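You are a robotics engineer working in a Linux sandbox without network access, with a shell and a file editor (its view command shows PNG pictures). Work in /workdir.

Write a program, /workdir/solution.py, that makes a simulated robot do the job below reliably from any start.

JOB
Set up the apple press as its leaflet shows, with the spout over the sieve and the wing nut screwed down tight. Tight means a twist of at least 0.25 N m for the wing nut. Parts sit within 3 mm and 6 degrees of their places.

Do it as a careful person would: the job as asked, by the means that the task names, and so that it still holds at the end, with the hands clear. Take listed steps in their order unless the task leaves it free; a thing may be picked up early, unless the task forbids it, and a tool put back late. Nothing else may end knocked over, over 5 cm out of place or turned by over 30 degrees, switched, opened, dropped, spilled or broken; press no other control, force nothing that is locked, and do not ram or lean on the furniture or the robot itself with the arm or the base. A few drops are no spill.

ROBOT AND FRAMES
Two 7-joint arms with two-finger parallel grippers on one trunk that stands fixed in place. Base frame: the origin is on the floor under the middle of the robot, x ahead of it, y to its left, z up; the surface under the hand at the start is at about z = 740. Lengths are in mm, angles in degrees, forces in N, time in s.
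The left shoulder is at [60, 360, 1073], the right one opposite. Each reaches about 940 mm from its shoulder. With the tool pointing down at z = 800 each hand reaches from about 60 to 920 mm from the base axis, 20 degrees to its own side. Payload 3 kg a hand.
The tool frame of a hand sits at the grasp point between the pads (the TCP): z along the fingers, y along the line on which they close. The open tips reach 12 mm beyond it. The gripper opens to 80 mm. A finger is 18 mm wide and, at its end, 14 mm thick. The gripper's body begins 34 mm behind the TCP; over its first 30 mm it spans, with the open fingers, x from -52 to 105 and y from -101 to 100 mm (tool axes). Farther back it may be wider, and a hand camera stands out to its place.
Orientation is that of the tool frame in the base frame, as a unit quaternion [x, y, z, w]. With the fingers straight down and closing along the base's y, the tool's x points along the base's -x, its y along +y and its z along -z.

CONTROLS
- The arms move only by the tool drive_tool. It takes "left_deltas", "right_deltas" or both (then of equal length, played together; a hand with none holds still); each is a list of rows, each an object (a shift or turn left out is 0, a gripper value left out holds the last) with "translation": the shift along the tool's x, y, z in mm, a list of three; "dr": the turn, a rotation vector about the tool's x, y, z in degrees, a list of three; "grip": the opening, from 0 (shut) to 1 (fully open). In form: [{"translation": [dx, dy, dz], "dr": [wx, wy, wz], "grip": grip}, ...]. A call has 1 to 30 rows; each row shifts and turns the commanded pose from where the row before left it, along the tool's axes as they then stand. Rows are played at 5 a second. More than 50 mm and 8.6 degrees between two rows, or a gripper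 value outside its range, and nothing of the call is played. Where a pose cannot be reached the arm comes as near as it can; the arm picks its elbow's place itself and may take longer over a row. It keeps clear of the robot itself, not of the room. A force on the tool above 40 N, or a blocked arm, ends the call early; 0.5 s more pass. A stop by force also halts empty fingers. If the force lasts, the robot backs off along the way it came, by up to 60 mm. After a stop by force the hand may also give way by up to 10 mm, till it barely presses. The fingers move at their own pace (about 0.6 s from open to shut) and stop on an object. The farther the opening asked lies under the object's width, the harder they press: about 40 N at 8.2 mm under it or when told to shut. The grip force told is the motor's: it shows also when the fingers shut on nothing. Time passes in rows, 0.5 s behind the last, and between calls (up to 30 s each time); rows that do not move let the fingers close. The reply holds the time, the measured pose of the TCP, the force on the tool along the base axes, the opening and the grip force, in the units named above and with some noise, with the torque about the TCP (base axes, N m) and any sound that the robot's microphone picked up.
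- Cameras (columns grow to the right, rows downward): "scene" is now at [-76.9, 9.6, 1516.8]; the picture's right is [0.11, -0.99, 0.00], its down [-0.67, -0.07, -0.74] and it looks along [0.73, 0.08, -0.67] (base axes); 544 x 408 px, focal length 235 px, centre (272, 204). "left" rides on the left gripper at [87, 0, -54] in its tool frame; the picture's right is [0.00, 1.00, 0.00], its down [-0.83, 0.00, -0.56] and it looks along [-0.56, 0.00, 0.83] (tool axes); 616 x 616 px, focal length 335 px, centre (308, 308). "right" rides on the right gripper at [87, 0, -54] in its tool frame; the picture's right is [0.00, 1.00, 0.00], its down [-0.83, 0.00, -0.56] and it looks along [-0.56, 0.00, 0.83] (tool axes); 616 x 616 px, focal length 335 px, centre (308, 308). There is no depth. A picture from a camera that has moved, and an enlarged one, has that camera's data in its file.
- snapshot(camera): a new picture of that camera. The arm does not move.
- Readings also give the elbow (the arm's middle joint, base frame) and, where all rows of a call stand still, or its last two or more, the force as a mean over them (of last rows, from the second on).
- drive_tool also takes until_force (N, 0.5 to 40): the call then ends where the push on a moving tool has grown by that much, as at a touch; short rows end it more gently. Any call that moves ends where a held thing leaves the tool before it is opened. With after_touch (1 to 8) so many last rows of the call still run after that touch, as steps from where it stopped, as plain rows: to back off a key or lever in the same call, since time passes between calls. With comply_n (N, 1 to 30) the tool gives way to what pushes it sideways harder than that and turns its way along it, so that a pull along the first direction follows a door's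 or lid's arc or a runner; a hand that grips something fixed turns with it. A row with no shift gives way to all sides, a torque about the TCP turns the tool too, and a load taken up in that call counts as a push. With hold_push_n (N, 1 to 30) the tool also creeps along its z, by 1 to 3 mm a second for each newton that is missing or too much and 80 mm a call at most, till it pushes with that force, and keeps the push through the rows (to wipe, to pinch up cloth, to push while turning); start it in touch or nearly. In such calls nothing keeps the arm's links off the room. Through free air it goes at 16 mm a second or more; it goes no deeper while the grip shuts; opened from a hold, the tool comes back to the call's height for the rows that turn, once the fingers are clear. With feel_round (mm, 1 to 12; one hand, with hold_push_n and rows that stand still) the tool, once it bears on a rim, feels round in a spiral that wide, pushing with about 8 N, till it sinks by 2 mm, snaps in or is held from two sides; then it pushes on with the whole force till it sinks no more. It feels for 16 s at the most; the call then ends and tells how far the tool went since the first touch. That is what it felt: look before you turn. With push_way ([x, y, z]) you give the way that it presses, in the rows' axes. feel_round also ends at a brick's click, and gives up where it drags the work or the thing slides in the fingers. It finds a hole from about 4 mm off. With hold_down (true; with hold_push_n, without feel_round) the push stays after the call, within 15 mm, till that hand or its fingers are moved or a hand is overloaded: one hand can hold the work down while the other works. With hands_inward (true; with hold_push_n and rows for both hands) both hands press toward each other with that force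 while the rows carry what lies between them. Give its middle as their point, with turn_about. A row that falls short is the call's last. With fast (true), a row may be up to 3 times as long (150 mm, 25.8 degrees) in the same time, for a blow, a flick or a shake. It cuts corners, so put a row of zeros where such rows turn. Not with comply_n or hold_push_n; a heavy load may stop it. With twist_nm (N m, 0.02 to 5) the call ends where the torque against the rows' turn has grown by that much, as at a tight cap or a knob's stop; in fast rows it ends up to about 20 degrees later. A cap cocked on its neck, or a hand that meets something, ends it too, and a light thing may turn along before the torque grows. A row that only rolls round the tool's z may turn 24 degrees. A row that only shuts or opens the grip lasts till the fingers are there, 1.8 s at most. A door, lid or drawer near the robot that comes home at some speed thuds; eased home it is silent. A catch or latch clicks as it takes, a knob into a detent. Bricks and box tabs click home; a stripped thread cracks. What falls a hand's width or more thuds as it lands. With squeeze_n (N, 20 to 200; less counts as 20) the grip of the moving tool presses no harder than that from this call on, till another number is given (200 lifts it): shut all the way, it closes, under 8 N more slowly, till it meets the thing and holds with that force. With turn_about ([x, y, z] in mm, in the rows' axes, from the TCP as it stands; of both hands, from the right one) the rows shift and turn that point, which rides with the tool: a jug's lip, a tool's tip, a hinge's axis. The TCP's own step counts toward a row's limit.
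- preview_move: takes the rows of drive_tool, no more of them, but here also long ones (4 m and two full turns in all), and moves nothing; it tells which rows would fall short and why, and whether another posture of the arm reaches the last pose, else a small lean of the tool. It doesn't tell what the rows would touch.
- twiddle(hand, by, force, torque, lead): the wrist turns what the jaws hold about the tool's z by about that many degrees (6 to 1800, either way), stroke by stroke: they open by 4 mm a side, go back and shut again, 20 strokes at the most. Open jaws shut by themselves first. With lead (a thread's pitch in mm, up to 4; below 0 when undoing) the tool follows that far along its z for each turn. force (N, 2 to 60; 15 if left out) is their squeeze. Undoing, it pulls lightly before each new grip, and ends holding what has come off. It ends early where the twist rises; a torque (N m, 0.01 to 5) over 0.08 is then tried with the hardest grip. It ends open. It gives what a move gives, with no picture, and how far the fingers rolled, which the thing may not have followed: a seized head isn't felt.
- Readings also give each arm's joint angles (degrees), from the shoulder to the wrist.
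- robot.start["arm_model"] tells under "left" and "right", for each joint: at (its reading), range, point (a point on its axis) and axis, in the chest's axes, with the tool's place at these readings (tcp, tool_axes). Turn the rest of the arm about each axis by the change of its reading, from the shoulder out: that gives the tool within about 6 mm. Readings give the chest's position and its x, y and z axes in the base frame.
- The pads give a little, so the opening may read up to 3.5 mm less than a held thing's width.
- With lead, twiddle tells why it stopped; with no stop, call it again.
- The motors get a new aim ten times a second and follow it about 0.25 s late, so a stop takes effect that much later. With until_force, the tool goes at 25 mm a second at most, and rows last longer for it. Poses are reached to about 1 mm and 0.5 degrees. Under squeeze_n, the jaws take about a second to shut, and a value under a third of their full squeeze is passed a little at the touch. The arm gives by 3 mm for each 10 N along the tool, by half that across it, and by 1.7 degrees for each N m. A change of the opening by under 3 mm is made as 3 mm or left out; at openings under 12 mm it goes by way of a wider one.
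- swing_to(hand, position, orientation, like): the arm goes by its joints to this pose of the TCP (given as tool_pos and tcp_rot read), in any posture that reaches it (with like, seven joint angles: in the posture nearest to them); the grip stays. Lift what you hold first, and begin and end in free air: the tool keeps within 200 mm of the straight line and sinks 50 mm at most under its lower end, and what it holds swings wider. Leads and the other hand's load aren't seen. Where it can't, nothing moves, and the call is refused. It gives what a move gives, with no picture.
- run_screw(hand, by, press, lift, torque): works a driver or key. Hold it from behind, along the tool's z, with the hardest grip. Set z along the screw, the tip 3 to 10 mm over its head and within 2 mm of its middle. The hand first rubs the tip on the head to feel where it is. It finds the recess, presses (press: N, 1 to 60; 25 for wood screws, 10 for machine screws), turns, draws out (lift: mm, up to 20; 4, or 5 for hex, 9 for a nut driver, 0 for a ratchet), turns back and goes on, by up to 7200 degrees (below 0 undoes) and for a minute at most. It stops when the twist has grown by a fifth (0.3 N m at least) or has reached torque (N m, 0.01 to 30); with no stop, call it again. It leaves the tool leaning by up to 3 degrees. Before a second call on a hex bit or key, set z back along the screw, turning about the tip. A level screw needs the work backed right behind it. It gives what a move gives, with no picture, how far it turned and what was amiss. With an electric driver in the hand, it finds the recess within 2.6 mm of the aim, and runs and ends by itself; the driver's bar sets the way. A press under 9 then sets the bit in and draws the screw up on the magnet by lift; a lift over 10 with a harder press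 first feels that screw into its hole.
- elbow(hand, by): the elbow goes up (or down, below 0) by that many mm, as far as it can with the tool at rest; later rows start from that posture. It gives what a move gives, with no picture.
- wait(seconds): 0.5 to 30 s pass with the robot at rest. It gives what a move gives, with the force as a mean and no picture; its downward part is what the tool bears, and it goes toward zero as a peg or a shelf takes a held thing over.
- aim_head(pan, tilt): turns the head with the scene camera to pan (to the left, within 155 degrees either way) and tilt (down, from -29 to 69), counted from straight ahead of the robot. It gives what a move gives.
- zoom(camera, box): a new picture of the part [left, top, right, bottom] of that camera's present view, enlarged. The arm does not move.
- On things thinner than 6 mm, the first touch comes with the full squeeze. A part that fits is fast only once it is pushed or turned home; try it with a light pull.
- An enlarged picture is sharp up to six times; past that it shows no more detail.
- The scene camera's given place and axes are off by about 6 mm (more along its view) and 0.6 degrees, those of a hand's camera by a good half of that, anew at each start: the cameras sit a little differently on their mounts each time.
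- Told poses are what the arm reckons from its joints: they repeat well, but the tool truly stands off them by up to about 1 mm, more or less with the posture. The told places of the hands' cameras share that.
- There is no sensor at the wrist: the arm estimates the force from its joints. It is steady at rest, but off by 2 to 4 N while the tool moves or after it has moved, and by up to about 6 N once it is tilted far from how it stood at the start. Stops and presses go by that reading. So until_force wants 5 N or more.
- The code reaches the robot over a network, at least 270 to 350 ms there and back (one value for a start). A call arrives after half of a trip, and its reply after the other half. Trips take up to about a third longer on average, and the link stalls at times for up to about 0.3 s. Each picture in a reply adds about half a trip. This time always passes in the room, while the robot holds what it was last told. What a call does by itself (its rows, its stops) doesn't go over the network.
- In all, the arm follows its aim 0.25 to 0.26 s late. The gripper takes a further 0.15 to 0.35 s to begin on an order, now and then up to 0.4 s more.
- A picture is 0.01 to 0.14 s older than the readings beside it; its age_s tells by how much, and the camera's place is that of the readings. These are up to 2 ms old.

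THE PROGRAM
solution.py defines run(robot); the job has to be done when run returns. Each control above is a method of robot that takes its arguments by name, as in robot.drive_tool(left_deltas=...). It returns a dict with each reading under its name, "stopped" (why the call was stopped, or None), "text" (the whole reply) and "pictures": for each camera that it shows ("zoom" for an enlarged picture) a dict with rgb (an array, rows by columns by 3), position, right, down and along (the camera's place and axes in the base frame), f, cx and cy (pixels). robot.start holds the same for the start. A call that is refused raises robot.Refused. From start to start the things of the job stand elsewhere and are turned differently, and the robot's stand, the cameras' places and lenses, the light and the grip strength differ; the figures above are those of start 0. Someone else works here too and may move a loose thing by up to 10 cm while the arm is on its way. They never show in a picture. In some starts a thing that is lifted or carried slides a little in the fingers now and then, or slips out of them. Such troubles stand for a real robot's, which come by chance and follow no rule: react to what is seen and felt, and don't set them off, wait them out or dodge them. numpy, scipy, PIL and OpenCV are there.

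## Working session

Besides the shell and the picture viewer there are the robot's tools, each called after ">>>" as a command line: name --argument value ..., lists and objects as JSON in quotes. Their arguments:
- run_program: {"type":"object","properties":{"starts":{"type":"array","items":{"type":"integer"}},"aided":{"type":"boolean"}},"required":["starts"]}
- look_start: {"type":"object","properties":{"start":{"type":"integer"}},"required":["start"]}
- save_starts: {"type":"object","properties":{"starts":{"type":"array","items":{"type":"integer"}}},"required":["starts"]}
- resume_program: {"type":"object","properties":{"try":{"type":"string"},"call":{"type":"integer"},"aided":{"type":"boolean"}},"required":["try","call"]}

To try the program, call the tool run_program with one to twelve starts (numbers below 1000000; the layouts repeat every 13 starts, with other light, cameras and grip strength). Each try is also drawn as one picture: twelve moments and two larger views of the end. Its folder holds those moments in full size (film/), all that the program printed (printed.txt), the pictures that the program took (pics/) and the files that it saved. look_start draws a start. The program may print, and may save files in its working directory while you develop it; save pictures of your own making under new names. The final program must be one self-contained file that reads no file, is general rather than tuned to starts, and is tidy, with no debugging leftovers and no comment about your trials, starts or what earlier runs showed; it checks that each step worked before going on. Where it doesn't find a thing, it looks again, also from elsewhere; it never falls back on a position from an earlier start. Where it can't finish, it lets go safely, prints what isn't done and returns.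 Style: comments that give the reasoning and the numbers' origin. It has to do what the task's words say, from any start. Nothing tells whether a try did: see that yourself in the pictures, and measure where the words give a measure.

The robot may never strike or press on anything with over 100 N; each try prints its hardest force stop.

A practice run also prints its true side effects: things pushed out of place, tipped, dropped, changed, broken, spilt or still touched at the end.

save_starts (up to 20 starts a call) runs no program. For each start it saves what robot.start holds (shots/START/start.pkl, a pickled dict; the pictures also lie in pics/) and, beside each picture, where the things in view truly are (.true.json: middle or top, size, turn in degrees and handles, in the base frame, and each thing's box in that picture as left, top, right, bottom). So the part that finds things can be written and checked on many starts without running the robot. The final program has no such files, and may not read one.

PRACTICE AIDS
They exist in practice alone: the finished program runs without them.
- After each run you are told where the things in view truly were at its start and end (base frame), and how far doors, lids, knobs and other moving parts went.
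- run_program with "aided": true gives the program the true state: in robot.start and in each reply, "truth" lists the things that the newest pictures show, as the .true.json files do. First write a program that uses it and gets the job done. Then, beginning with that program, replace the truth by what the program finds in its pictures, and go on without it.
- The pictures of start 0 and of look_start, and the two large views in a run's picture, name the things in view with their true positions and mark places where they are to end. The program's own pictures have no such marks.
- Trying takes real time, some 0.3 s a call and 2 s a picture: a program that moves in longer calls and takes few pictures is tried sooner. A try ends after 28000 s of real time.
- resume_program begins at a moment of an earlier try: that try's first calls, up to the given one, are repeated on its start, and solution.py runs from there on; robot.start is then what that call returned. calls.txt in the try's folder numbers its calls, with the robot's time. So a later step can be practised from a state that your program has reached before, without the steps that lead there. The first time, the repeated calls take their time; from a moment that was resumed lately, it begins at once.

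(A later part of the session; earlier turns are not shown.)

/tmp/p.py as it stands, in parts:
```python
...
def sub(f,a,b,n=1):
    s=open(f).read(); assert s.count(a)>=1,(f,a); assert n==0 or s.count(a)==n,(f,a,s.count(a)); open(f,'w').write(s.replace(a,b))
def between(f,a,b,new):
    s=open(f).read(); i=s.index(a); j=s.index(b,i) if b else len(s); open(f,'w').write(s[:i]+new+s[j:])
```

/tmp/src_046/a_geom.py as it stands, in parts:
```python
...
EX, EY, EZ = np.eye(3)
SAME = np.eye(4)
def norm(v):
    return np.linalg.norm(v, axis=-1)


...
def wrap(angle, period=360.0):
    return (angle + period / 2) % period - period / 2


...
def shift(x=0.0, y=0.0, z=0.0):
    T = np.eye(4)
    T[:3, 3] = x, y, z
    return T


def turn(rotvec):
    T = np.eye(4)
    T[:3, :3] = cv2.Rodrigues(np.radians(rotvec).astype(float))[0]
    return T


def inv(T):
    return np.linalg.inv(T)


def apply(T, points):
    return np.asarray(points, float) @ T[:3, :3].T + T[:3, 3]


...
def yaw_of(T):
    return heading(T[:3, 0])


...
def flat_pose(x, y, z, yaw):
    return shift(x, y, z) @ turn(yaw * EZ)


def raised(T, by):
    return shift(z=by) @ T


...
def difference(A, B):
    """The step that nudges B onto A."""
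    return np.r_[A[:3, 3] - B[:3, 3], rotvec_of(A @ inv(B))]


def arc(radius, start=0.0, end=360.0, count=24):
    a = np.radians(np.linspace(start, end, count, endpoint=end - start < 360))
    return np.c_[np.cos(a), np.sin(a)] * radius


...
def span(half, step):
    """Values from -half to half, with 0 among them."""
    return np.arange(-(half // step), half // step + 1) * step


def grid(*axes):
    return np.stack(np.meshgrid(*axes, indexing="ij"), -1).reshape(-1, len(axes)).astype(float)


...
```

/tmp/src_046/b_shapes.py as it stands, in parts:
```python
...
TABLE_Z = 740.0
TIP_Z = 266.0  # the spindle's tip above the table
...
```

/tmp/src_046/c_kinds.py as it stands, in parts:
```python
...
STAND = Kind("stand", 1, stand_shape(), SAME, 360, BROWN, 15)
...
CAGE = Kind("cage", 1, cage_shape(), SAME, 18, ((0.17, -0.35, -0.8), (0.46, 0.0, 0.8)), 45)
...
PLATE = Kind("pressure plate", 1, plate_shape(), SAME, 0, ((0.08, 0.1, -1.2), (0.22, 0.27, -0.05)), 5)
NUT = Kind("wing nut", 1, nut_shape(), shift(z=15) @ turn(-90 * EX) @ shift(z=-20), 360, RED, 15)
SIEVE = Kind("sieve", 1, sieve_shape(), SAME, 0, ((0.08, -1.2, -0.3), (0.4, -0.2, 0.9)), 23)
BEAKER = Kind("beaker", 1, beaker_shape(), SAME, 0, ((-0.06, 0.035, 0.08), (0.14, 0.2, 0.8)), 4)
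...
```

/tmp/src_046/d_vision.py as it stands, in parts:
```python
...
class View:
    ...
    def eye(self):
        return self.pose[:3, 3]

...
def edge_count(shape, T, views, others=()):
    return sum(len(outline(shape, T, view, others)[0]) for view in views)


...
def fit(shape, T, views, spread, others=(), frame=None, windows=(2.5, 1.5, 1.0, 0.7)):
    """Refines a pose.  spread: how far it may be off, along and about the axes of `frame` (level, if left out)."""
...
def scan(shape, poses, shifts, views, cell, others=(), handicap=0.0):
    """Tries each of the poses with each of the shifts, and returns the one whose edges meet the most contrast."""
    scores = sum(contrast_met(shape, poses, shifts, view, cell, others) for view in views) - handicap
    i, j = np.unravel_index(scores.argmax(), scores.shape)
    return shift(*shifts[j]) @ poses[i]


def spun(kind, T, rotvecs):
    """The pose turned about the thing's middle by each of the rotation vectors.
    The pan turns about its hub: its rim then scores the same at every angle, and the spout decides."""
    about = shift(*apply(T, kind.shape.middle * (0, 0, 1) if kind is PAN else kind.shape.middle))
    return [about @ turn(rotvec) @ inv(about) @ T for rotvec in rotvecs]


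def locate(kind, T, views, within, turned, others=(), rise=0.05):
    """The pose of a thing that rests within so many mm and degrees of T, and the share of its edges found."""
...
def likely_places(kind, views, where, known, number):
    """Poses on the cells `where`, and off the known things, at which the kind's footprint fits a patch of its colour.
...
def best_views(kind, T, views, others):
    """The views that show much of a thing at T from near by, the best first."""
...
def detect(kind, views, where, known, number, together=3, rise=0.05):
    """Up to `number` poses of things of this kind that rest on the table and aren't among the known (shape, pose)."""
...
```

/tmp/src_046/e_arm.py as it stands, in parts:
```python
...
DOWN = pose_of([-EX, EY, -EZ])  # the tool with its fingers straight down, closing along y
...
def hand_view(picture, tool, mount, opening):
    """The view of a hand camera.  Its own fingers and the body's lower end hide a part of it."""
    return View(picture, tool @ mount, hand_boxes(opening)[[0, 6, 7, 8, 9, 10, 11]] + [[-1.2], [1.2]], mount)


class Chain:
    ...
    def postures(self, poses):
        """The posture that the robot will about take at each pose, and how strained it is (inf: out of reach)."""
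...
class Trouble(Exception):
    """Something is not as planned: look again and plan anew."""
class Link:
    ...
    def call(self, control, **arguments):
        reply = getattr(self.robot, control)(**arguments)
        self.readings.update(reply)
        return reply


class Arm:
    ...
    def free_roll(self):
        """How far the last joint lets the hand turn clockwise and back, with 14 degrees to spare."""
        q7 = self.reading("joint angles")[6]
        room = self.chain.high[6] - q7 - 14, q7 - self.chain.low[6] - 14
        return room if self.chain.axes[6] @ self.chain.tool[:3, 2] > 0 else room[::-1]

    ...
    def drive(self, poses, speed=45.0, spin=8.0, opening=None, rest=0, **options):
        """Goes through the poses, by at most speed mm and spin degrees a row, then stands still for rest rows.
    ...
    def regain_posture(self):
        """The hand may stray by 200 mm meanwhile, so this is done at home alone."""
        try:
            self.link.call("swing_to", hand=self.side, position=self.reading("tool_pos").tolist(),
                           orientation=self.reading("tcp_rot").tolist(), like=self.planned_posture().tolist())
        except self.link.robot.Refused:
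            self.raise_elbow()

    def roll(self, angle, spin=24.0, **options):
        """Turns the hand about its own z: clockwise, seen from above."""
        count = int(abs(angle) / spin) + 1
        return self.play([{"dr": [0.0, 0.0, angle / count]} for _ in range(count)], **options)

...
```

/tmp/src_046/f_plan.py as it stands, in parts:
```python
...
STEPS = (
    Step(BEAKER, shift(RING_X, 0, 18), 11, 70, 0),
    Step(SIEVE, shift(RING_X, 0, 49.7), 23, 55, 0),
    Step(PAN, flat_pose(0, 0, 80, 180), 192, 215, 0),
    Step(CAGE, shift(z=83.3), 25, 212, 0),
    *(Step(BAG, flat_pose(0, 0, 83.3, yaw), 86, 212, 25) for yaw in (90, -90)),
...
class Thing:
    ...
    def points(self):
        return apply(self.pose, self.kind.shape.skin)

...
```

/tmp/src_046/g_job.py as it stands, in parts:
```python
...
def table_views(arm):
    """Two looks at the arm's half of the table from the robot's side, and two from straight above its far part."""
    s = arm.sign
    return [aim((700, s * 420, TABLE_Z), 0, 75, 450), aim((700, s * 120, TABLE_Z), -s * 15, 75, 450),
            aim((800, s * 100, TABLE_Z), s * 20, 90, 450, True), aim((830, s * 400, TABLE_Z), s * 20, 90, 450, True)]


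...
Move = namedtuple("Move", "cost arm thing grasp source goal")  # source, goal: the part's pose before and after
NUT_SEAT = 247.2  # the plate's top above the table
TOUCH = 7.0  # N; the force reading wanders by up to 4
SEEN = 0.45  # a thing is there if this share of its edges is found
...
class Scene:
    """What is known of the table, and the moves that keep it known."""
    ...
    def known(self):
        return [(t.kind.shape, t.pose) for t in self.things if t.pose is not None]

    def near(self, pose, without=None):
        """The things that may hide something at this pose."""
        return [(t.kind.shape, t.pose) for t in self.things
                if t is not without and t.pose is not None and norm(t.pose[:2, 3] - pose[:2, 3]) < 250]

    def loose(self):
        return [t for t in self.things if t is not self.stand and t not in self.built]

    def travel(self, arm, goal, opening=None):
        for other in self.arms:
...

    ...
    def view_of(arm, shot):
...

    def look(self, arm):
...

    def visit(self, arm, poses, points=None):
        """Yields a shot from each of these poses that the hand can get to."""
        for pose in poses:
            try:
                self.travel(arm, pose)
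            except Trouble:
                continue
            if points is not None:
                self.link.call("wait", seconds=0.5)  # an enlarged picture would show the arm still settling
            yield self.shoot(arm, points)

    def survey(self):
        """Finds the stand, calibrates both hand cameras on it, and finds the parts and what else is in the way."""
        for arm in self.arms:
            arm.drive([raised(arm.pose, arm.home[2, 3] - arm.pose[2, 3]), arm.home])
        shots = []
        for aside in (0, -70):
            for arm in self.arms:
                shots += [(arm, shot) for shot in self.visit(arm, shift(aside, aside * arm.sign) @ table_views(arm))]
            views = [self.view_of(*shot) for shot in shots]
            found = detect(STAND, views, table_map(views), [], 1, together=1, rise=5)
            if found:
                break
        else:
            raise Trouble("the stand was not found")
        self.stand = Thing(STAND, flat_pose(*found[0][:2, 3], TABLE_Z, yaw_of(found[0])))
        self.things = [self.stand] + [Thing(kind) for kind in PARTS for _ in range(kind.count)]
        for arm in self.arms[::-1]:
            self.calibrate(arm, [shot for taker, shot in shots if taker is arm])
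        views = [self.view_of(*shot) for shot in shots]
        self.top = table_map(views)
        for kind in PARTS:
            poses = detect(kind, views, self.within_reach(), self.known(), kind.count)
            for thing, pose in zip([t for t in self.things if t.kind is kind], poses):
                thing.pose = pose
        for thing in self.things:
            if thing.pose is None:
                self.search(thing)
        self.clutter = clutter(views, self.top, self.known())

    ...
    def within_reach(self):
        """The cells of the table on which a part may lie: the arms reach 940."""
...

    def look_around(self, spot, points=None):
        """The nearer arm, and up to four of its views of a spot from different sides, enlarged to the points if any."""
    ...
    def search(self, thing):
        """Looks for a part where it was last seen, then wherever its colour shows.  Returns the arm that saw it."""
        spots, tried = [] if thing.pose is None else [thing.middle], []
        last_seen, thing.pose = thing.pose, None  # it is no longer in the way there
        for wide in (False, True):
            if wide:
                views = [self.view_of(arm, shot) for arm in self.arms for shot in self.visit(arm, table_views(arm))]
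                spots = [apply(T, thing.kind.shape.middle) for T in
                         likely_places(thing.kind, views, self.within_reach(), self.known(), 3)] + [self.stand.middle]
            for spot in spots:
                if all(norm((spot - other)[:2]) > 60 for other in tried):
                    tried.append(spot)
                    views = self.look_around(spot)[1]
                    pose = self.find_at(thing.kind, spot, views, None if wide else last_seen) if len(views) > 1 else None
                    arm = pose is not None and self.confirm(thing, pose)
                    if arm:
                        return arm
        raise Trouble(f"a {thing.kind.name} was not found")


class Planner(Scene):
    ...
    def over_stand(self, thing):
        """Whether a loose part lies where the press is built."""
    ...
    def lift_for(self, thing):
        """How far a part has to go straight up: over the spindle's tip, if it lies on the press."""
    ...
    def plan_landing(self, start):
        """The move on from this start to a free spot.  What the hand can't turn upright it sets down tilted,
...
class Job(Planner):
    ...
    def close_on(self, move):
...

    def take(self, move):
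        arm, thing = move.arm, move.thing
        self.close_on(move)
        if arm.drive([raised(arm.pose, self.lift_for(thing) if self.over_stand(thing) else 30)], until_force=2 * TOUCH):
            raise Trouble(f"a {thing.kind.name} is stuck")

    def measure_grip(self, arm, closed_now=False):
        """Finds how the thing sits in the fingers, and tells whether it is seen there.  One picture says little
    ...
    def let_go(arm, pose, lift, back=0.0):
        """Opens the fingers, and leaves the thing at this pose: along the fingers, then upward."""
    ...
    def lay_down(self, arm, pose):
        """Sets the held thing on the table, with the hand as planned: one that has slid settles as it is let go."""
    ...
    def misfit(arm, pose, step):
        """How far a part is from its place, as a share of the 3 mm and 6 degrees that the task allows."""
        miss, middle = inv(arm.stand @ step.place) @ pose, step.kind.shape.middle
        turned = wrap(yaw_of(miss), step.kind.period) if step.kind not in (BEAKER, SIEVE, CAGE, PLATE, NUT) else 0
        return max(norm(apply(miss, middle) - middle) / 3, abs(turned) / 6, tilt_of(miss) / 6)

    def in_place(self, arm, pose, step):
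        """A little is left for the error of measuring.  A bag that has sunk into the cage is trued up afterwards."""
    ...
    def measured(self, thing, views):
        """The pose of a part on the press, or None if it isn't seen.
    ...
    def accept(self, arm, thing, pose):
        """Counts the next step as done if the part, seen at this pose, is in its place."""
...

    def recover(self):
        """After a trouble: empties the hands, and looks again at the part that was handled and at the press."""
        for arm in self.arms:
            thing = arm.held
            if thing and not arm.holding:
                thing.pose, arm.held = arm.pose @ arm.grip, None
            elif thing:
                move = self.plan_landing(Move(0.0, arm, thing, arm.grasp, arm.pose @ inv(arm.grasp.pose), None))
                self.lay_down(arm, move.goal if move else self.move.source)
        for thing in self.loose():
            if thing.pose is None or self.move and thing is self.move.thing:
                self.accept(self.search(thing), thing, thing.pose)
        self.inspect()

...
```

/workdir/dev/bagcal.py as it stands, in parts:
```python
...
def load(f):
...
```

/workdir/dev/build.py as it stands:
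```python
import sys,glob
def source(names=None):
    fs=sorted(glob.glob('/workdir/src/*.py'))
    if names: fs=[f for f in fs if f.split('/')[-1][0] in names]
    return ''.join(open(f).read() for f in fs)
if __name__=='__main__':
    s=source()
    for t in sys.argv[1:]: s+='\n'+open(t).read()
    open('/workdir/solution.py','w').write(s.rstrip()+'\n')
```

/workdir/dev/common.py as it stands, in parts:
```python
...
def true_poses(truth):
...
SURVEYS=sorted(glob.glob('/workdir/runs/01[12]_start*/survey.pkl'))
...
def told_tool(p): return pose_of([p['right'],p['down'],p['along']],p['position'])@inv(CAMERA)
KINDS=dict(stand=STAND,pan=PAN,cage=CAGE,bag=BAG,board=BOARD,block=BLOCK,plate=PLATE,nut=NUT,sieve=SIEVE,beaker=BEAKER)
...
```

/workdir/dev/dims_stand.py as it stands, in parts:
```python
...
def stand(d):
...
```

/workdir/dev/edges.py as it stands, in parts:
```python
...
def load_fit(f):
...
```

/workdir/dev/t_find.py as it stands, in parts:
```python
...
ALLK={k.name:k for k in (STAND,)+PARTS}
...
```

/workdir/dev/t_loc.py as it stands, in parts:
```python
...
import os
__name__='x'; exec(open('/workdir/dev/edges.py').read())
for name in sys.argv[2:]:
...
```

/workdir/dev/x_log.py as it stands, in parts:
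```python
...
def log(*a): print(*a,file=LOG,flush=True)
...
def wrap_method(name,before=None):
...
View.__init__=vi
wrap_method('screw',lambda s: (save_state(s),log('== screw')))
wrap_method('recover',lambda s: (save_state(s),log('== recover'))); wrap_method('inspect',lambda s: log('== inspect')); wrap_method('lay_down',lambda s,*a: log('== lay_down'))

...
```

```bash
cd /workdir; sed -n 268,290p src/g_job.py; ls runs/046_start49 | head -80 | tr '\n' ' '; cat dev/p.py; cat dev/edges.py | head -40
```

```text
        return min((m for m in moves if m and np.isfinite(m.cost)), key=lambda m: m.cost, default=None)

    @staticmethod
    def best_few(moves, number=5):
        return sorted((m for m in moves if np.isfinite(m.cost)), key=lambda m: m.cost + m.grasp.cost)[:number]

    def free_spots(self, thing, arms, elsewhere):
        """Places on the table with room for a thing, the handiest for these arms first."""
        radius = norm((thing.kind.shape.skin - thing.kind.shape.middle)[:, :2]).max()
        cells, room = grid(*AREA), self.room(None if elsewhere else thing, finished=True)
        air, inside = cKDTree(room.points[:, :2]).query(cells)[0] - radius, room.inside_edge(cells) - radius
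        # A hand works best about 600 from its shoulder, with air around the thing, and away from the table's edge.
        cost = sum(np.abs(norm(cells - arm.shoulder[:2]) - 600) for arm in arms)
        cost += 3 * np.maximum(0, 70 - air) + 3 * np.maximum(0, 90 - inside)
        cost[(air < 14) | (inside < 15)] = np.inf
        spots = []
        while len(spots) < 4 and np.isfinite(cost.min()):
            spots.append(cells[cost.argmin()])
            cost[norm(cells - spots[-1]) < 90] = np.inf
        return spots

    @staticmethod
    def landings(kind, attitude, spots):
calls.txt conf_116.pkl conf_154.pkl conf_193.pkl conf_233.pkl conf_306.pkl conf_613.pkl film film.png find_103.pkl find_141.pkl find_180.pkl find_220.pkl find_293.pkl find_600.pkl fits log.txt pics printed.txt solution.py state_129.pkl state_132.pkl state_167.pkl state_170.pkl state_206.pkl state_211.pkl state_246.pkl state_264.pkl state_281.pkl state_284.pkl state_319.pkl state_336.pkl state_349.pkl state_367.pkl state_386.pkl state_403.pkl state_420.pkl state_438.pkl state_45.pkl state_456.pkl state_474.pkl state_491.pkl state_510.pkl state_578.pkl state_613.pkl state_62.pkl state_621.pkl state_622.pkl state_623.pkl state_624.pkl state_625.pkl state_626.pkl state_627.pkl state_628.pkl state_78.pkl state_91.pkl state_94.pkl import re
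def sub(f,a,b,n=1):
    s=open(f).read(); assert s.count(a)>=1,(f,a); assert n==0 or s.count(a)==n,(f,a,s.count(a)); open(f,'w').write(s.replace(a,b))
def between(f,a,b,new):
    s=open(f).read(); i=s.index(a); j=s.index(b,i) if b else len(s); open(f,'w').write(s[:i]+new+s[j:])
# per edge group: how often it is found, and its offsets along its two face normals.  edges.py kind
import sys; sys.path.insert(0,'/workdir/dev')
import build
_src=build.source()
build.source=lambda names=None:_src.replace("        self.edges = np.vstack([self.edges, rows])\n","        self.edges = np.vstack([self.edges, rows]); GROUP.update({r.tobytes():(id(self),len(GROUP)) for r in rows})\n").replace("EX, EY, EZ = np.eye(3)","EX, EY, EZ = np.eye(3); GROUP={}")
exec(open('/workdir/dev/common.py').read())
ALLK={k.name:k for k in (STAND,)+PARTS}
def load_fit(f):
    d=pickle.load(open(f,'rb')); run=f.split('/fits')[0]
    calls=[int(l.split()[0]) for l in open(run+'/log.txt') if ' snapshot ' in l or ' zoom ' in l]
    pf=sorted((p for p in glob.glob(run+'/pics/*.png') if '/000_' not in p),key=lambda p:int(p.split('/')[-1].split('_')[0]))[calls.index(d['pic']):]
    rgb=np.array(Image.open(pf[0]).convert('RGB'))
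    import re
    op=[float(re.search(r' o=([-\d.]+)',l)[1]) for l in open(run+'/log.txt') if re.match(r' *\d+ t=',l) and int(l.split()[0])<d['pic']][-1]
    mount=CAMERA if d['frame'] is None else inv(d['frame'])@d['pose']
    v=hand_view(dict(rgb=rgb,f=d['f'],cx=d['centre'][0]+.5,cy=d['centre'][1]+.5),d['pose']@inv(mount),mount,op); v.raw=rgb
    return d,v,[(ALLK[n].shape,P) for n,P in d['others']]
def samples(name):
    kind=KINDS[name]; out=[]
    for f in sorted(glob.glob(f'/workdir/runs/0[23]*/fits/*_{name}.pkl')):
        d=pickle.load(open(f,'rb'))
        if d['share']>0.45 and abs((d['X']@inv(kind.rest))[2,3]-740)<1.2 and lean_of(kind,d['X'])<2 and d['pic']:
            d,v,o=load_fit(f); X=d['X']@inv(kind.rest); out.append(([v],flat_pose(X[0,3],X[1,3],740,yaw_of(X))@kind.rest,o))
    out=out[::1+len(out)//60]
    CAL=pickle.load(open('/workdir/dev/cal.pkl','rb'))
    for f in SURVEYS[::2]:
        truth,log,start=pickle.load(open(f,'rb')); tp=true_poses(truth)
        views=[hand_view(e['pic'],shift(*CAL[f,e['side']][2])@told_tool(e['pic']),CAL[f,e['side']][0],80) for e in log if e['tag'] in('survey','stand')]
        T=[T for n,T in tp if n==name][0]; o=[(KINDS[n].shape,P) for n,P in tp if P is not T and norm(P[:2,3]-T[:2,3])<250]
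        out.append((best_views(kind,T,views,o)[:4],T,o))
    return out
if __name__=='__main__':
    name=sys.argv[1]; kind=KINDS[name]; sh=kind.shape; S=samples(name); E0=sh.edges.copy()
    gid=np.array([GROUP[r.tobytes()][1] for r in E0]); gs=sorted(set(gid)); R={g:[] for g in gs}; shares=[]
    for views,T,o in S:
        sh.edges=E0; T,share=fit(sh,T,views,(2,2,.05,.01,.01,2 if kind.period else .01),o); shares.append(share)
        for v in views:
            for g in gs:
                sh.edges=E0[gid==g]; P,n,w,dr=outline(sh,T,v,o)
                if not len(P): continue
```

```bash
cd /workdir; cat > dev/t_scr.py <<'EOF'
import sys; sys.argv=sys.argv[:1]; __name__='x'
exec(open('/workdir/dev/edges.py').read())
import re
for run in ('046_start49','046_start39','046_start58'):
    L=open(f'/workdir/runs/{run}/log.txt').read()
    n0=int(re.findall(r'STATE (\d+)\n== screw',L)[0]); st=pickle.load(open(f'/workdir/runs/{run}/state_{n0}.pkl','rb'))
    side=re.search(r'== screw\n *\d+ t=\d+ drive (\w)',L)[1]
    for f in sorted(glob.glob(f'/workdir/runs/{run}/fits/*_nut.pkl')):
        n=int(f.split('/')[-1][:4])
        if n<=n0 or n>n0+85: continue
        d,v,o=load_fit(f); stand=st['arms'][0][2] if v.eye[1]>-999 and side=='l' else st['arms'][1][2]
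        seated=flat_pose(*stand[:2,3],stand[2,3]+NUT_SEAT,yaw_of(d['T'])+20)
        T=scan(NUT.shape,spun(NUT,seated,np.outer(span(90,3),EZ)),grid(span(1,1),span(1,1),np.arange(12)),[v],1.0,o)
        X,s=fit(NUT.shape,T,[v],(0.7,0.7,1,0.01,0.01,5),o)
        print(run,n,(T-seated)[:3,3].round(1),(X-seated)[:3,3].round(1),round(wrap(yaw_of(X)-yaw_of(d['X']),180),1),round(s,2),'old',round(d['share'],2),(d['X']-seated)[2,3].round(1))
EOF
OMP_NUM_THREADS=1 python3 dev/t_scr.py; sed -n 1,60p dev/common.py
```

```text
046_start49 512 [ 0. -0.  9.] [-0.4  0.4  9.5] 0.0 0.8 old 0.8 9.8
046_start49 518 [0. 1. 9.] [-0.3  0.6  8.8] 0.1 0.8 old 0.8 9.5
046_start49 524 [0. 0. 8.] [-0.1  0.4  7.9] 0.1 0.81 old 0.74 9.4
046_start49 530 [1. 1. 6.] [0.4 0.7 6.5] 0.2 0.79 old 0.68 9.3
046_start49 536 [0. 1. 7.] [-0.2  0.6  6.5] 0.9 0.8 old 0.69 10.4
046_start49 542 [-1. -0.  6.] [-0.9  0.6  6. ] 0.6 0.72 old 0.61 11.1
046_start49 548 [ 1. -0.  3.] [-0.1  0.2  4.1] 0.1 0.66 old 0.54 11.3
046_start49 554 [1. 0. 2.] [0.2 0.6 3.2] 1.3 0.77 old 0.51 12.0
046_start49 560 [1. 0. 1.] [0.2 0.7 2.5] 2.7 0.77 old 0.5 13.8
046_start49 566 [ 1. -0.  1.] [0.3 0.6 1.7] 4.1 0.82 old 0.47 13.5
046_start49 572 [0. 1. 1.] [-0.5  0.9  1.4] 4.5 0.77 old 0.47 14.2
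046_start49 578 [ 0. -0.  0.] [-0.5  0.6  0.8] 3.9 0.73 old 0.4 14.2
046_start39 487 [0. 0. 9.] [-0.4 -0.1  9.4] 0.0 0.77 old 0.78 9.5
046_start39 493 [0. 0. 8.] [-0.2  0.4  8.4] 0.9 0.78 old 0.73 9.3
046_start39 499 [1. 0. 7.] [0.1 0.3 7.4] 0.0 0.75 old 0.79 8.0
046_start39 505 [1. 0. 6.] [0.2 0.3 6.5] -0.0 0.8 old 0.78 7.2
046_start39 511 [-1.  0.  7.] [-0.8  0.2  6.5] -0.0 0.8 old 0.78 6.3
046_start39 517 [1. 0. 4.] [0.1 0.3 4.9] -0.0 0.79 old 0.78 5.6
046_start39 523 [1. 0. 3.] [-0.1  0.4  4. ] 0.1 0.75 old 0.79 4.8
046_start39 529 [1. 0. 2.] [0.1 0.3 3.1] 0.1 0.75 old 0.82 4.2
046_start39 535 [0. 0. 2.] [-0.4  0.2  2.8] 0.1 0.75 old 0.78 3.4
046_start39 541 [0. 0. 2.] [-0.6  0.4  2.3] -0.0 0.79 old 0.77 2.7
046_start39 547 [1. 0. 0.] [0.4 0.4 0.5] -0.2 0.78 old 0.78 1.7
046_start39 553 [0. 0. 0.] [-0.1  0.2  0.2] 0.0 0.76 old 0.75 0.5
046_start39 559 [-1.  0.  0.] [-0.8  0.  -0.3] 0.2 0.78 old 0.76 -1.0
046_start58 313 [1. 0. 7.] [ 0.4 -0.4  8.1] -0.1 0.81 old 0.78 9.4
046_start58 319 [-1.  0.  8.] [-1.   0.   8.5] 0.1 0.71 old 0.74 8.6
046_start58 325 [0. 0. 7.] [-0.4  0.3  7.7] 0.0 0.78 old 0.77 8.2
046_start58 331 [-1.  0.  7.] [-0.9  0.1  7.1] 0.1 0.79 old 0.79 7.2
046_start58 337 [-1.  0.  7.] [-1.   0.1  6.4] -0.0 0.76 old 0.76 6.2
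046_start58 343 [0. 0. 4.] [-0.6  0.   5.1] 0.3 0.76 old 0.76 5.8
046_start58 349 [0. 0. 4.] [-0.4  0.1  4.3] 0.2 0.76 old 0.77 4.8
046_start58 355 [0. 0. 3.] [-0.6  0.4  3.5] 0.1 0.79 old 0.8 4.1
046_start58 361 [0. 0. 2.] [-0.8 -0.1  3.1] 0.1 0.81 old 0.81 4.0
046_start58 367 [0. 0. 1.] [-0.7  0.3  1.9] 0.1 0.79 old 0.8 2.8
046_start58 373 [0. 0. 0.] [-0.   0.2  0.4] 0.1 0.77 old 0.76 1.2
046_start58 379 [0. 0. 0.] [-0.1  0.2 -0.2] 0.0 0.74 old 0.75 -0.1
046_start58 385 [-1.  0.  0.] [-0.7  0.2 -0.4] 0.1 0.74 old 0.78 -1.1
import sys; sys.path.insert(0,'/workdir/dev')
from build import source
exec(compile(source(),'src','exec'))
import pickle,glob,json,time
from PIL import Image
np.set_printoptions(precision=2,suppress=True,linewidth=170)
def tile(L,out='/tmp/m.png',cols=3,size=None):
    if size: L=[cv2.resize(np.ascontiguousarray(i),(size,size*i.shape[0]//i.shape[1]),interpolation=cv2.INTER_AREA) for i in L]
    cols=min(cols,len(L)); h=max(i.shape[0] for i in L); w=max(i.shape[1] for i in L)
    W=np.zeros((h*((len(L)+cols-1)//cols),w*cols,3),np.uint8)
    for k,i in enumerate(L): W[h*(k//cols):h*(k//cols)+i.shape[0],w*(k%cols):w*(k%cols)+i.shape[1]]=i
    Image.fromarray(W).save(out)
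def toolpose(r,h): return pose_of(Rotation.from_quat(r[h+'_tcp_rot']).as_matrix().T,r[h+'_tool_pos'])
NAMES={'press stand':'stand','juice beaker':'beaker','juice sieve':'sieve','drip pan':'pan','slatted cage':'cage','apple pulp bag':'bag','half-moon board':'board','pressing block':'block','pressure plate':'plate','wing nut':'nut'}
def true_poses(truth):
    out=[]
    for t in truth:
        n=NAMES.get(t['name']); 
        if not n: continue
        x,y,_=t['centre']; yaw=t['yaw']; z=t['foot_top_z'][0]
        T={'stand':flat_pose(x,y,z,yaw+90)@shift(30),'pan':flat_pose(x,y,z,yaw-90)@shift(-10.5),'bag':flat_pose(x,y,z,yaw)@shift(0,-27),'board':flat_pose(x,y,z,yaw)@shift(0,-27.3),
           'nut':flat_pose(x,y,z+15,yaw-180)@turn(-90*EX)@shift(0,0,-20)}.get(n,flat_pose(x,y,z,yaw))
        out.append((n,T))
    return out
SURVEYS=sorted(glob.glob('/workdir/runs/01[12]_start*/survey.pkl'))
def draw(view,things,rgb,scale=1):
    im=cv2.resize(np.ascontiguousarray(rgb),None,fx=scale,fy=scale,interpolation=cv2.INTER_CUBIC)
    for sh,T in things:
        P,n,w,d=outline(sh,T,view,[t for t in things if t[1] is not T])
        for p,ww in zip((view.project(P)+.5)*scale-.5,w): cv2.circle(im,tuple((p*16).astype(int)),14,(0,255,255) if ww>0.41 else (255,0,255),-1,cv2.LINE_AA,4)
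    return im[::-1,::-1]
def told_tool(p): return pose_of([p['right'],p['down'],p['along']],p['position'])@inv(CAMERA)
KINDS=dict(stand=STAND,pan=PAN,cage=CAGE,bag=BAG,board=BOARD,block=BLOCK,plate=PLATE,nut=NUT,sieve=SIEVE,beaker=BEAKER)
def perr(kind,T,tp):
    d=min((difference(T,X) for n,X in tp if KINDS[n] is kind),key=lambda d:norm(d[:3])); 
    return np.r_[d[:2],wrap(d[5],kind.period) if kind.period else 0]
```

```bash
cd /workdir; cat dev/t_find.py 2>/dev/null | head -30; ls dev; ls runs/*/find_*.pkl | wc -l; sed -n 1,40p dev/kin.py
```

```text
from common import *
ALLK={k.name:k for k in (STAND,)+PARTS}
def load(f):
    d=pickle.load(open(f,'rb')); views=[]
    for raw,pose,ff,c,free in d['views']:
        v=View(dict(rgb=raw,f=ff,cx=c[0]+.5,cy=c[1]+.5),pose); v.free=np.unpackbits(free)[:v.free.size].reshape(v.free.shape); v.raw=raw; v.inside=v.free; views.append(v)
    d['views']=views; return d
if __name__=='__main__':
  _ff=find_fallen
  def find_fallen(kind,views,spot,known,tilts):
    t=time.process_time(); r=_ff(kind,views,spot,known,tilts)
    print('   fallen',kind.name,tilts[0],None if r[0] is None else (apply(r[0],kind.shape.middle),round(lean_of(kind,r[0]))),round(r[1],2),f'{time.process_time()-t:.0f}s'); return r
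  _st=settle
  def settle(kind,T,views,known):
    r=_st(kind,T,views,known); print(f' [{r[1]:.2f} {lean_of(kind,r[0]):.0f}]',end=''); return r
  import common; common.settle=settle; common.find_fallen=find_fallen
  for f in sorted(sum([glob.glob(f'/workdir/runs/{a}') for a in sys.argv[1:]],[])):
    d=load(f); s=Scene.__new__(Scene); s.things=[Thing(ALLK[n],T) for n,T in d['known']]; s.stand=s.things[0]; s.built=d.get('built',[0]*14); s.top=np.ones((len(AREA[0]),len(AREA[1])),bool)
    for last in ([d['last'],None] if d['last'] is not None else [None]):
        th=Thing(ALLK[d['kind']],last); t=time.process_time()
        r=s.find_at(th,d['spot'],d['views'])
        tr=min((np.array(t_['centre']) for t_ in d['truth'] if KINDS.get(NAMES.get(t_['name']))is th.kind),key=lambda c:norm(c-d['spot'])) if d['truth'] else None
        print(f.split('runs/')[1],d['kind'],last is not None,r,th.pose is not None and (th.middle,round(lean_of(th.kind,th.pose),1),round(yaw_of(th.pose),1)),tr,f'{time.process_time()-t:.1f}s',flush=True)
bagcal.py
build.py
cal.pkl
common.py
crop.py
dims_fing.py
dims_parts.py
dims_stand.py
dims_stand2.py
dry.py
edges.py
endcheck.py
fit0.py
kin.py
kinfall.py
lg.py
lib0.py
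mk.sh
mont.py
off.py
p.py
showfind.py
slides.py
t.py
t_bag.py
t_clutter.py
t_det.py
t_find.py
t_grip.py
t_loc.py
t_plan.py
t_sag.py
t_scr.py
trace.py
why.py
x_drop.py
x_log.py
x_nut.py
x_one.py
x_run.py
x_survey.py
x_t.py
145
# kinematic dry run of the planner: kin.py first last [random]
exec(open('/workdir/dev/common.py').read())
class Mock:
    def __init__(s,start): s.start=start; s.job=None; s.rows=0
    def arm(s,k): return [a for a in s.job.arms if a.side+'_deltas' in k][0]
    def drive_tool(s,**k):
        a=s.arm(k); T=a.pose; q7=a.reading('joint angles')[6]; o=a.opening; P=[]
        for r in k[a.side+'_deltas']:
            T=T@shift(*r.get('translation',(0,0,0)))@turn(np.array(r.get('dr',(0,0,0)),float)); P.append(T); o=r['grip']*80 if 'grip' in r else o; s.rows+=1
        if o==0 and s.job.move: o=s.job.move.grasp.width
        q,st=a.chain.postures(np.array(P)); q[:,6]=np.unwrap(np.r_[q7,q[:,6]],period=360)[1:]
        stop='touch' if s.job.move and not s.job.move.grasp.width and 'until_force' in k and len(P)==1 else None
        return {a.side+'_tool_pos':T[:3,3],a.side+'_tcp_rot':Rotation.from_matrix(T[:3,:3]).as_quat(),a.side+'_opening':o,a.side+'_joint angles':q[-1],'stopped':stop}
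Arm.raise_elbow=Arm.regain_posture=lambda s:None
def locate(kind,T,*a,**k): return T,1.0
class Dry(Job):
    def look(s,arm): return None
    def measure_grip(s,*a): return True
    def measured(s,thing,views): return thing.pose if not s.checks or s.checks<4 or thing.kind is not BAG else thing.pose
    def look_around(s,*a): return s.arms[0],[]
    def true_up(s):
        s.checks=0; m=s.cheapest(m for hand in s.arms for m in s.departures(hand,s.built[-2])); s.out.append(f'trueup {m and round(m.cost,1)}')
    def search(s,thing):
        if lean_of(thing.kind,thing.pose)>1:
            m=thing.middle; T=righted(thing.kind,toppled(thing.kind,thing.pose)); s.out.append(f'->{lean_of(thing.kind,T):.0f}')
            if lean_of(thing.kind,T)<4: T=flat_pose(0,0,0,yaw_of(T@inv(thing.kind.rest)))@thing.kind.rest
            thing.pose=s.landings(thing.kind,T,[m[:2]])[0]
        return s.arms[0]
    def inspect(s): pass
    def screw(s): s.tight=True
    def plan(s,step):
        t=time.time(); m,final=super().plan(step); t=time.time()-t
        if len(s.out)>14: raise KeyboardInterrupt
        if any(v>7 for v in s.mishaps.values()): s.out.append('noroute%d'%sum(v>7 for v in s.mishaps.values()))
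        if m and (not final or m.cost>4): s.out.append(f"{'' if final else 'aside-' if m.grasp.width else 'drag-'}{m.thing.kind.name.split()[-1]}@{len(s.built)}:{m.arm.side[0]}{m.cost:.1f}/{m.grasp.cost:.1f}"+(f"({t:.0f}s)" if t>6 else ''))
        return m,final
def make(n,random=False):
    f=SURVEYS[n%13]; truth,log,start=pickle.load(open(f,'rb')); robot=Mock(start); job=Dry(robot); robot.job=job; job.out=[]
    job.top,job.clutter=pickle.load(open(f[:-4]+'_clutter.pkl','rb'))
    tp=true_poses(truth); job.things=[Thing(KINDS[k],T) for k,T in sorted(tp,key=lambda e:e[0]!='stand')]; job.stand=job.things[0]
```

```bash
cd /workdir/dev; cat > t_st.py <<'EOF'
from t_find import *
import common
# stand fit in look_around views of the press
for f in sorted(glob.glob('/workdir/runs/04*/find_*.pkl')):
    d=pickle.load(open(f,'rb')); S=d['known'][0][1]
    if norm(d['spot'][:2]-S[:2,3])>120: continue
    d=load(f); riders=[(ALLK[n].shape,T) for n,T in d['known'][1:] if norm(T[:2,3]-S[:2,3])<250]
    out=[]
    for push in (SAME,shift(8,-5)@S@turn(3*EZ)@inv(S),shift(50,20)):
        t=time.process_time()
        X,s=locate(STAND,push@S,d['views'],14,8,[(sh,push@T) for sh,T in riders]); e=difference(X,S)
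        out.append(f"{e[[0,1,5]].round(1)} {s:.2f} {time.process_time()-t:.1f}s")
    print(f[14:],len(riders),*out,flush=True)
EOF
OMP_NUM_THREADS=1 python3 t_st.py
cat > t_still.py <<'EOF'
from common import *
CAL=pickle.load(open('/workdir/dev/cal.pkl','rb')); R={}
rng=np.random.default_rng(0)
for f in SURVEYS:
    truth,log,start=pickle.load(open(f,'rb')); tp=true_poses(truth)
    views=[hand_view(e['pic'],shift(*CAL[f,e['side']][2])@told_tool(e['pic']),CAL[f,e['side']][0],80) for e in log if e['tag']=='survey']
    for n,T in tp:
        kind=KINDS[n]; o=[(KINDS[m].shape,P) for m,P in tp if P is not T and norm(P[:2,3]-T[:2,3])<250]
        r=[]
        for by in (0,15,40,80):
            X=shift(*arc(by,rng.uniform(0,360),0,1)[0])@T
            r.append(fit(kind.shape,X,best_views(kind,X,views,o)[:3],(2,2,1,.5,.5,2),o)[1])
        R.setdefault(n,[]).append(r)
print(len(views))
for n,r in R.items():
    r=np.array(r); print(n,'min there',np.sort(r[:,0])[:3],'max moved',[np.sort(r[:,k])[-2:] for k in (1,2,3)])
EOF
OMP_NUM_THREADS=1 python3 t_still.py
```

```text
046_start49/find_600.pkl 13 [ 0.1 -0.5 -0. ] 0.82 0.2s [ 0.2 -0.4 -0. ] 0.72 0.2s [56.5  3.4 -4.3] 0.22 0.2s
8
stand min there [0.57 0.69 0.69] max moved [array([0.2 , 0.23]), array([0.11, 0.12]), array([0.09, 0.09])]
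beaker min there [0.48 0.53 0.57] max moved [array([0.1 , 0.14]), array([0.07, 0.08]), array([0.1 , 0.15])]
sieve min there [0.52 0.56 0.59] max moved [array([0.2 , 0.22]), array([0.15, 0.16]), array([0.12, 0.13])]
pan min there [0.53 0.59 0.64] max moved [array([0.23, 0.25]), array([0.09, 0.1 ]), array([0.12, 0.15])]
cage min there [0.65 0.67 0.7 ] max moved [array([0.26, 0.31]), array([0.16, 0.17]), array([0.15, 0.16])]
bag min there [0.62 0.62 0.63] max moved [array([0.36, 0.41]), array([0.18, 0.21]), array([0.13, 0.16])]
board min there [0.64 0.67 0.68] max moved [array([0.45, 0.5 ]), array([0.26, 0.29]), array([0.14, 0.2 ])]
block min there [0.52 0.57 0.63] max moved [array([0.71, 0.72]), array([0.31, 0.37]), array([0.17, 0.2 ])]
plate min there [0.56 0.64 0.64] max moved [array([0.17, 0.18]), array([0.11, 0.14]), array([0.08, 0.14])]
nut min there [0.5  0.6  0.65] max moved [array([0.22, 0.22]), array([0.17, 0.17]), array([0.07, 0.11])]
```

```bash
cd /workdir/src; cat > /tmp/e1.py <<'EOF'
import sys; sys.path.insert(0,'/workdir/dev')
from p import *
G='g_job.py'
sub(G,'''    def survey(self):
''','''    def overview(self):
        return [self.view_of(arm, shot) for arm in self.arms for shot in self.visit(arm, table_views(arm))]

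    def still_there(self, thing, views):
        others = [(shape, pose) for shape, pose in self.known() if pose is not thing.pose]
        good = best_views(thing.kind, thing.pose, views, others)[:3]
        return fit(thing.kind.shape, thing.pose, good, (2, 2, 1, 0.5, 0.5, 2), others)[1] > SEEN

    def survey(self):
''')
sub(G,'''                views = [self.view_of(arm, shot) for arm in self.arms for shot in self.visit(arm, table_views(arm))]
                spots = [apply(T, thing.kind.shape.middle) for T in
                         likely_places(thing.kind, views, self.within_reach(), self.known(), 3)] + [self.stand.middle]
''','''                likely = likely_places(thing.kind, self.overview(), self.within_reach(), self.known(), 3)
                spots = [apply(T, thing.kind.shape.middle) for T in likely] + [self.stand.middle]
''')
between(G,'''    def take(self, move):''','''    def measure_grip(''','''    def lift(self, arm, height):
        """Lifts the held thing with a light pull.  One that is stuck is let go where it was."""
        thing, start = arm.held, arm.pose
        if arm.drive([raised(start, height)], until_force=2 * TOUCH):
            arm.drive([start], until_force=TOUCH)
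            self.let_go(arm, arm.pose @ arm.grip, self.lift_for(thing))
            raise Trouble(f"a {thing.kind.name} is stuck")

    def take(self, move):
        self.close_on(move)
        self.lift(move.arm, self.lift_for(move.thing) if self.over_stand(move.thing) else 30)

''')
sub(G,'''        turned = wrap(yaw_of(miss), step.kind.period) if step.kind not in (BEAKER, SIEVE, CAGE, PLATE, NUT) else 0
''','''        if step.kind is NUT:  # it may be anywhere on its way down the thread
            miss = raised(miss, np.clip(-miss[2, 3], 0, step.place[2, 3] - NUT_SEAT))
        turned = wrap(yaw_of(miss), step.kind.period) if step.kind not in (BEAKER, SIEVE, CAGE, PLATE, NUT) else 0
''')
between(G,'''    def recover(self):''','''    @staticmethod
    def feels_tight(''','''    def empty_hand(self, arm):
        thing = arm.held
        thing.pose = arm.pose @ arm.grip
        if not arm.holding:
            arm.held = None
            return
        under_tip = TABLE_Z + TIP_Z - thing.points[:, 2].min()
        if self.over_stand(thing) and under_tip > 0:
            self.lift(arm, under_tip + 10)
        move = self.plan_landing(Move(0.0, arm, thing, arm.grasp, arm.pose @ inv(arm.grasp.pose), None))
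        self.lay_down(arm, move.goal if move else self.move.source)

    def recover(self):
        """After a trouble: empties the hands and looks at everything again, first at the part that was handled."""
        for arm in self.arms:
            if arm.held:
                self.empty_hand(arm)
        handled = [thing for thing in self.loose() if self.move and thing is self.move.thing]
        for thing in handled:
            self.accept(self.search(thing), thing, thing.pose)
        views = self.overview()
        if not self.still_there(self.stand, views):
            for pose in detect(STAND, views, self.top, [], 1, together=1):
                self.follow_stand(pose @ inv(self.stand.pose))
        for thing in self.loose():
            if thing not in handled and (thing.pose is None or not self.still_there(thing, views)):
                self.accept(self.search(thing), thing, thing.pose)
        self.inspect()
        self.clutter = clutter(views, self.top, self.known())

    def follow_stand(self, push):
        """Where the stand has been pushed, what is built on it has gone along."""
        for thing in [self.stand] + self.built:
            thing.pose = push @ thing.pose
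        for arm in self.arms:
            arm.stand = push @ arm.stand

    def inspect(self):
        """Looks whether the stand and the parts that lie open on it are still in their places.  A part that is found
        elsewhere counts as loose again, and so do those of the later steps; but none comes out from under the nut."""
        arm, views = self.look_around(self.stand.pose[:3, 3], np.vstack([t.points for t in [self.stand] + self.built]))
        pose, share = locate(STAND, arm.stand, views, 14, 8, self.near(arm.stand, self.stand))
        if share > SEEN and norm(difference(pose, arm.stand)) > 1.5:  # less is the error of measuring
            self.follow_stand(pose @ inv(arm.stand))
        for k, (thing, step) in enumerate(zip(self.built, STEPS)):
            if self.built[-1].kind is NUT and thing.kind is not NUT:
                continue
            place = thing.pose
            shown, whole = (edge_count(thing.kind.shape, place, views, hiding) for hiding in (self.near(place, thing), ()))
            if shown > 0.5 * whole and not self.in_place(arm, self.measured(thing, views), step):
                try:
                    if not self.in_place(self.search(thing), thing.pose, step):
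                        del self.built[k:]
                        return
                except Trouble:
                    print(f"A {thing.kind.name} can't be made out on the press, but is nowhere else.")
                thing.pose = place

    def see_nut(self, arm, nut):
        """Finds the nut on the spindle under the hand.  Returns its height over the seat."""
        seated = flat_pose(*apply(arm.stand, NUT_SEAT * EZ), yaw_of(arm.pose @ DOWN))
        views, others = [self.look(arm)], self.near(seated, nut)
        shifts = grid(span(1, 1), span(1, 1), np.arange(12))
        pose = scan(NUT.shape, spun(NUT, seated, np.outer(span(90, 3), EZ)), shifts, views, 1.0, others)
        pose, share = fit(NUT.shape, pose, views, (0.7, 0.7, 1, 0.01, 0.01, 5), others)
        if share < SEEN:
            raise Trouble("the nut is not seen on the spindle")
        nut.pose = pose
        return (pose - seated)[2, 3]

    def screw(self):
        """Runs the nut down with the half-open fingers as a spanner on its wings."""
        nut, tight = self.built[-1], False
        # Over the seat, the wings' tops come down from 50 to 40.  The fingertips are 12 under the TCP, the body 34 over it.
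        above, astride = 72, 31

        def tool_at(arm, height, yaw):
            return flat_pose(*apply(arm.stand, (NUT_SEAT + height) * EZ), yaw) @ DOWN

        options = [(arm.chain.postures(tool_at(arm, above, yaw)[None])[1][0], arm, yaw)
                   for arm in self.arms for yaw in yaw_of(nut.pose) + np.array([0, 180])]
        _, arm, yaw = min(options, key=lambda option: option[0])
        self.travel(arm, tool_at(arm, above, yaw), 42)
        for _ in range(20):  # 10 mm at a pitch of 1.75 make twelve half turns
            if arm.free_roll[1] > 180:
                arm.roll(-180)
            height = self.see_nut(arm, nut)
            if tight and height > 3:
                raise Trouble("the nut binds above its seat")
            if tight:
                self.tight = True
                return
            yaw = yaw_of(arm.pose @ DOWN)
            if abs(wrap(yaw_of(nut.pose) - yaw, 180)) > 15:
                yaw += wrap(yaw_of(nut.pose) - yaw, 180)
                arm.drive([tool_at(arm, above, yaw)])
            if arm.drive([tool_at(arm, astride, yaw)], until_force=TOUCH):
                raise Trouble("the fingers met the nut's wings")
            tight = arm.roll(arm.free_roll[0], 8, twist_nm=0.42) and self.feels_tight(arm)
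            arm.roll(-45)  # back to the middle between the wings
            arm.drive([raised(arm.pose, above - astride)])
        raise Trouble("the nut does not get tight")

''')
E='e_arm.py'
sub(E,'''        reply = getattr(self.robot, control)(**arguments)
''','''        try:
            reply = getattr(self.robot, control)(**arguments)
        except self.robot.Refused as refusal:
            raise Trouble(f"the robot refused {control}: {refusal}") from refusal
''')
sub(E,'except self.link.robot.Refused:','except Trouble:')
EOF
python3 /tmp/e1.py; cd /workdir; cat >> dev/x_log.py <<'EOF'
_cl=clutter
def clutter(views,top,known):
    r=_cl(views,top,known); log('!! clutter',len(r),int((norm(r[:,:2]-known[0][1][:2,3])<170).sum())); return r
_sth=Scene.still_there
def still_there(self,thing,views):
    r=_sth(self,thing,views)
    if not r: log('!! not there',thing.kind.name,thing.middle)
    return r
Scene.still_there=still_there
wrap_method('follow_stand',lambda s,p: log('!! follow_stand',difference(p@s.stand.pose,s.stand.pose)))
_sn=Job.see_nut
def see_nut(self,*a):
    r=_sn(self,*a); log('   nut height',round(r,1)); return r
Job.see_nut=see_nut
EOF
sed -i 's/def inspect(s): pass/def inspect(s): pass\n    def overview(s): return []\n    def still_there(s,*a): return True/' dev/kin.py
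sed -i 's/^class Mock:/clutter=lambda *a:JOB[0].clutter\nJOB=[None]\nclass Mock:\n    class Refused(Exception): pass/; s/robot.job=job; job.out=\[\]/robot.job=JOB[0]=job; job.out=[]/' dev/kin.py
bash dev/mk.sh x_run 046_start49 510; OMP_NUM_THREADS=1 python3 dev/kin.py 0 0
```

```text
(no output)
```

```bash
cd /workdir; sed -n 40,70p dev/kin.py;  OMP_NUM_THREADS=1 python3 dev/kin.py 0 1
```

```text
        if m and (not final or m.cost>4): s.out.append(f"{'' if final else 'aside-' if m.grasp.width else 'drag-'}{m.thing.kind.name.split()[-1]}@{len(s.built)}:{m.arm.side[0]}{m.cost:.1f}/{m.grasp.cost:.1f}"+(f"({t:.0f}s)" if t>6 else ''))
        return m,final
def make(n,random=False):
    f=SURVEYS[n%13]; truth,log,start=pickle.load(open(f,'rb')); robot=Mock(start); job=Dry(robot); robot.job=JOB[0]=job; job.out=[]
    job.top,job.clutter=pickle.load(open(f[:-4]+'_clutter.pkl','rb'))
    tp=true_poses(truth); job.things=[Thing(KINDS[k],T) for k,T in sorted(tp,key=lambda e:e[0]!='stand')]; job.stand=job.things[0]
    job.layout=int(f.split('start')[1].split('/')[0])%13
    for a in job.arms: a.stand=job.stand.pose; a.drive([a.home])
    if random:
        rng=np.random.default_rng(n); inside=ndimage.distance_transform_edt(np.pad(job.top,1))[1:-1,1:-1]*CELL
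        for t in job.things[1:]*2:
            tree=cKDTree(job.room(t).points[:,:2]); c=t.middle; old=t.pose
            for _ in range(60):
                t.pose=shift(*c[:2]+rng.uniform(-130,130,2))@turn(rng.uniform(0,360)*EZ)@shift(*-c[:2])@old; p=t.points[::7,:2]
                ij=np.clip(((p-(AREA[0][0],AREA[1][0]))/CELL).astype(int),0,np.array(inside.shape)-1)
                far=780 if t.kind in(BEAKER,SIEVE,PLATE) else 900
                if tree.query(p)[0].min()>28 and inside[tuple(ij.T)].min()>15 and min(norm((t.middle-a.shoulder)[:2]) for a in job.arms)<far and t.middle[0]>490: break
            else: t.pose=old
    return job
if __name__=='__main__':
    import builtins
    for n in range(int(sys.argv[1]),int(sys.argv[2])):
        job=make(n,len(sys.argv)>3); t=time.time(); msgs=Counter(); print=lambda s:msgs.update([f"{len(job.built)}{s[14:]}"])
        try: job.assemble(); res='ok'
        except (Trouble,KeyboardInterrupt) as e:
            res='FAIL '+' '.join(f"{t.middle[:2].round()} d{min(norm((t.middle-a.shoulder)[:2]) for a in job.arms):.0f} r{wrap(yaw_of(t.pose)-heading(t.middle-min(job.arms,key=lambda a:norm(t.middle-a.shoulder)).shoulder)):.0f}" for t in job.loose() if t.kind is STEPS[len(job.built)].kind)
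        builtins.print(n,f'L{job.layout}',res,f"{time.time()-t:.0f}s rows {job.link.robot.rows}",*job.out[:9],dict(msgs) or '',flush=True)
0 L0 ok 70s rows 1369 aside-cage@2:r0.9/0.5(12s) drag-block@2:r3.9/0.5(7s) drag-block@2:r23.1/0.3(10s) drag-block@2:r3.6/0.3(9s) trueup 0.8 aside-board@7:r2.7/0.5 
```

>>> resume_program --try "046_start49" --call 510 --aided true

```text
start 49: the program ran to its end; ended at 1526 s after 99 calls; force stops 0; side effects: none; picture: runs/047_start49/film.png
truly, at the start (base frame, mm): press stand middle [577.0, 53.0, 873.0], turned -86.0 degrees; juice beaker middle [505.0, 498.0, 765.0], turned 88.0 degrees; juice sieve middle [542.0, 291.0, 753.0], turned -93.0 degrees; drip pan middle [785.0, 258.0, 751.0], turned -94.0 degrees; slatted cage middle [791.0, -159.0, 780.0], turned 42.0 degrees; apple pulp bag middle [619.0, 197.0, 776.0], turned -177.0 degrees; half-moon board middle [671.0, -472.0, 756.0], turned -176.0 degrees; apple pulp bag middle [754.0, 432.0, 776.0], turned 110.0 degrees; half-moon board middle [775.0, -357.0, 756.0], turned 101.0 degrees; pressing block middle [493.0, -146.0, 750.0], turned -85.0 degrees; pressing block middle [454.0, -254.0, 750.0], turned -81.0 degrees; pressing block middle [587.0, -175.0, 750.0], turned 134.0 degrees; pressing block middle [609.0, -285.0, 750.0], turned 115.0 degrees; pressure plate middle [511.0, -379.0, 750.0], turned 161.0 degrees; wing nut middle [583.0, 456.0, 755.0], turned 90.0 degrees
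truly, at the end (base frame, mm): press stand middle [577.0, 53.0, 873.0], turned -86.0 degrees; juice beaker middle [504.0, 47.0, 783.0], turned -43.0 degrees; juice sieve middle [504.0, 47.0, 803.0], turned -74.0 degrees; drip pan middle [595.0, 54.0, 831.0], turned -86.0 degrees; slatted cage middle [607.0, 54.0, 863.0], turned 40.0 degrees; apple pulp bag middle [633.0, 59.0, 859.0], turned -86.0 degrees; half-moon board middle [634.0, 56.0, 911.0], turned -86.0 degrees; apple pulp bag middle [581.0, 53.0, 859.0], turned 94.0 degrees; half-moon board middle [579.0, 52.0, 911.0], turned 93.0 degrees; pressing block middle [605.0, 76.0, 937.0], turned 3.0 degrees; pressing block middle [630.0, 57.0, 957.0], turned -87.0 degrees; pressing block middle [609.0, 33.0, 937.0], turned 3.0 degrees; pressing block middle [584.0, 54.0, 957.0], turned 93.0 degrees; pressure plate middle [606.0, 55.0, 977.0], turned -137.0 degrees; wing nut middle [607.0, 55.0, 1007.0], turned -97.0 degrees
```

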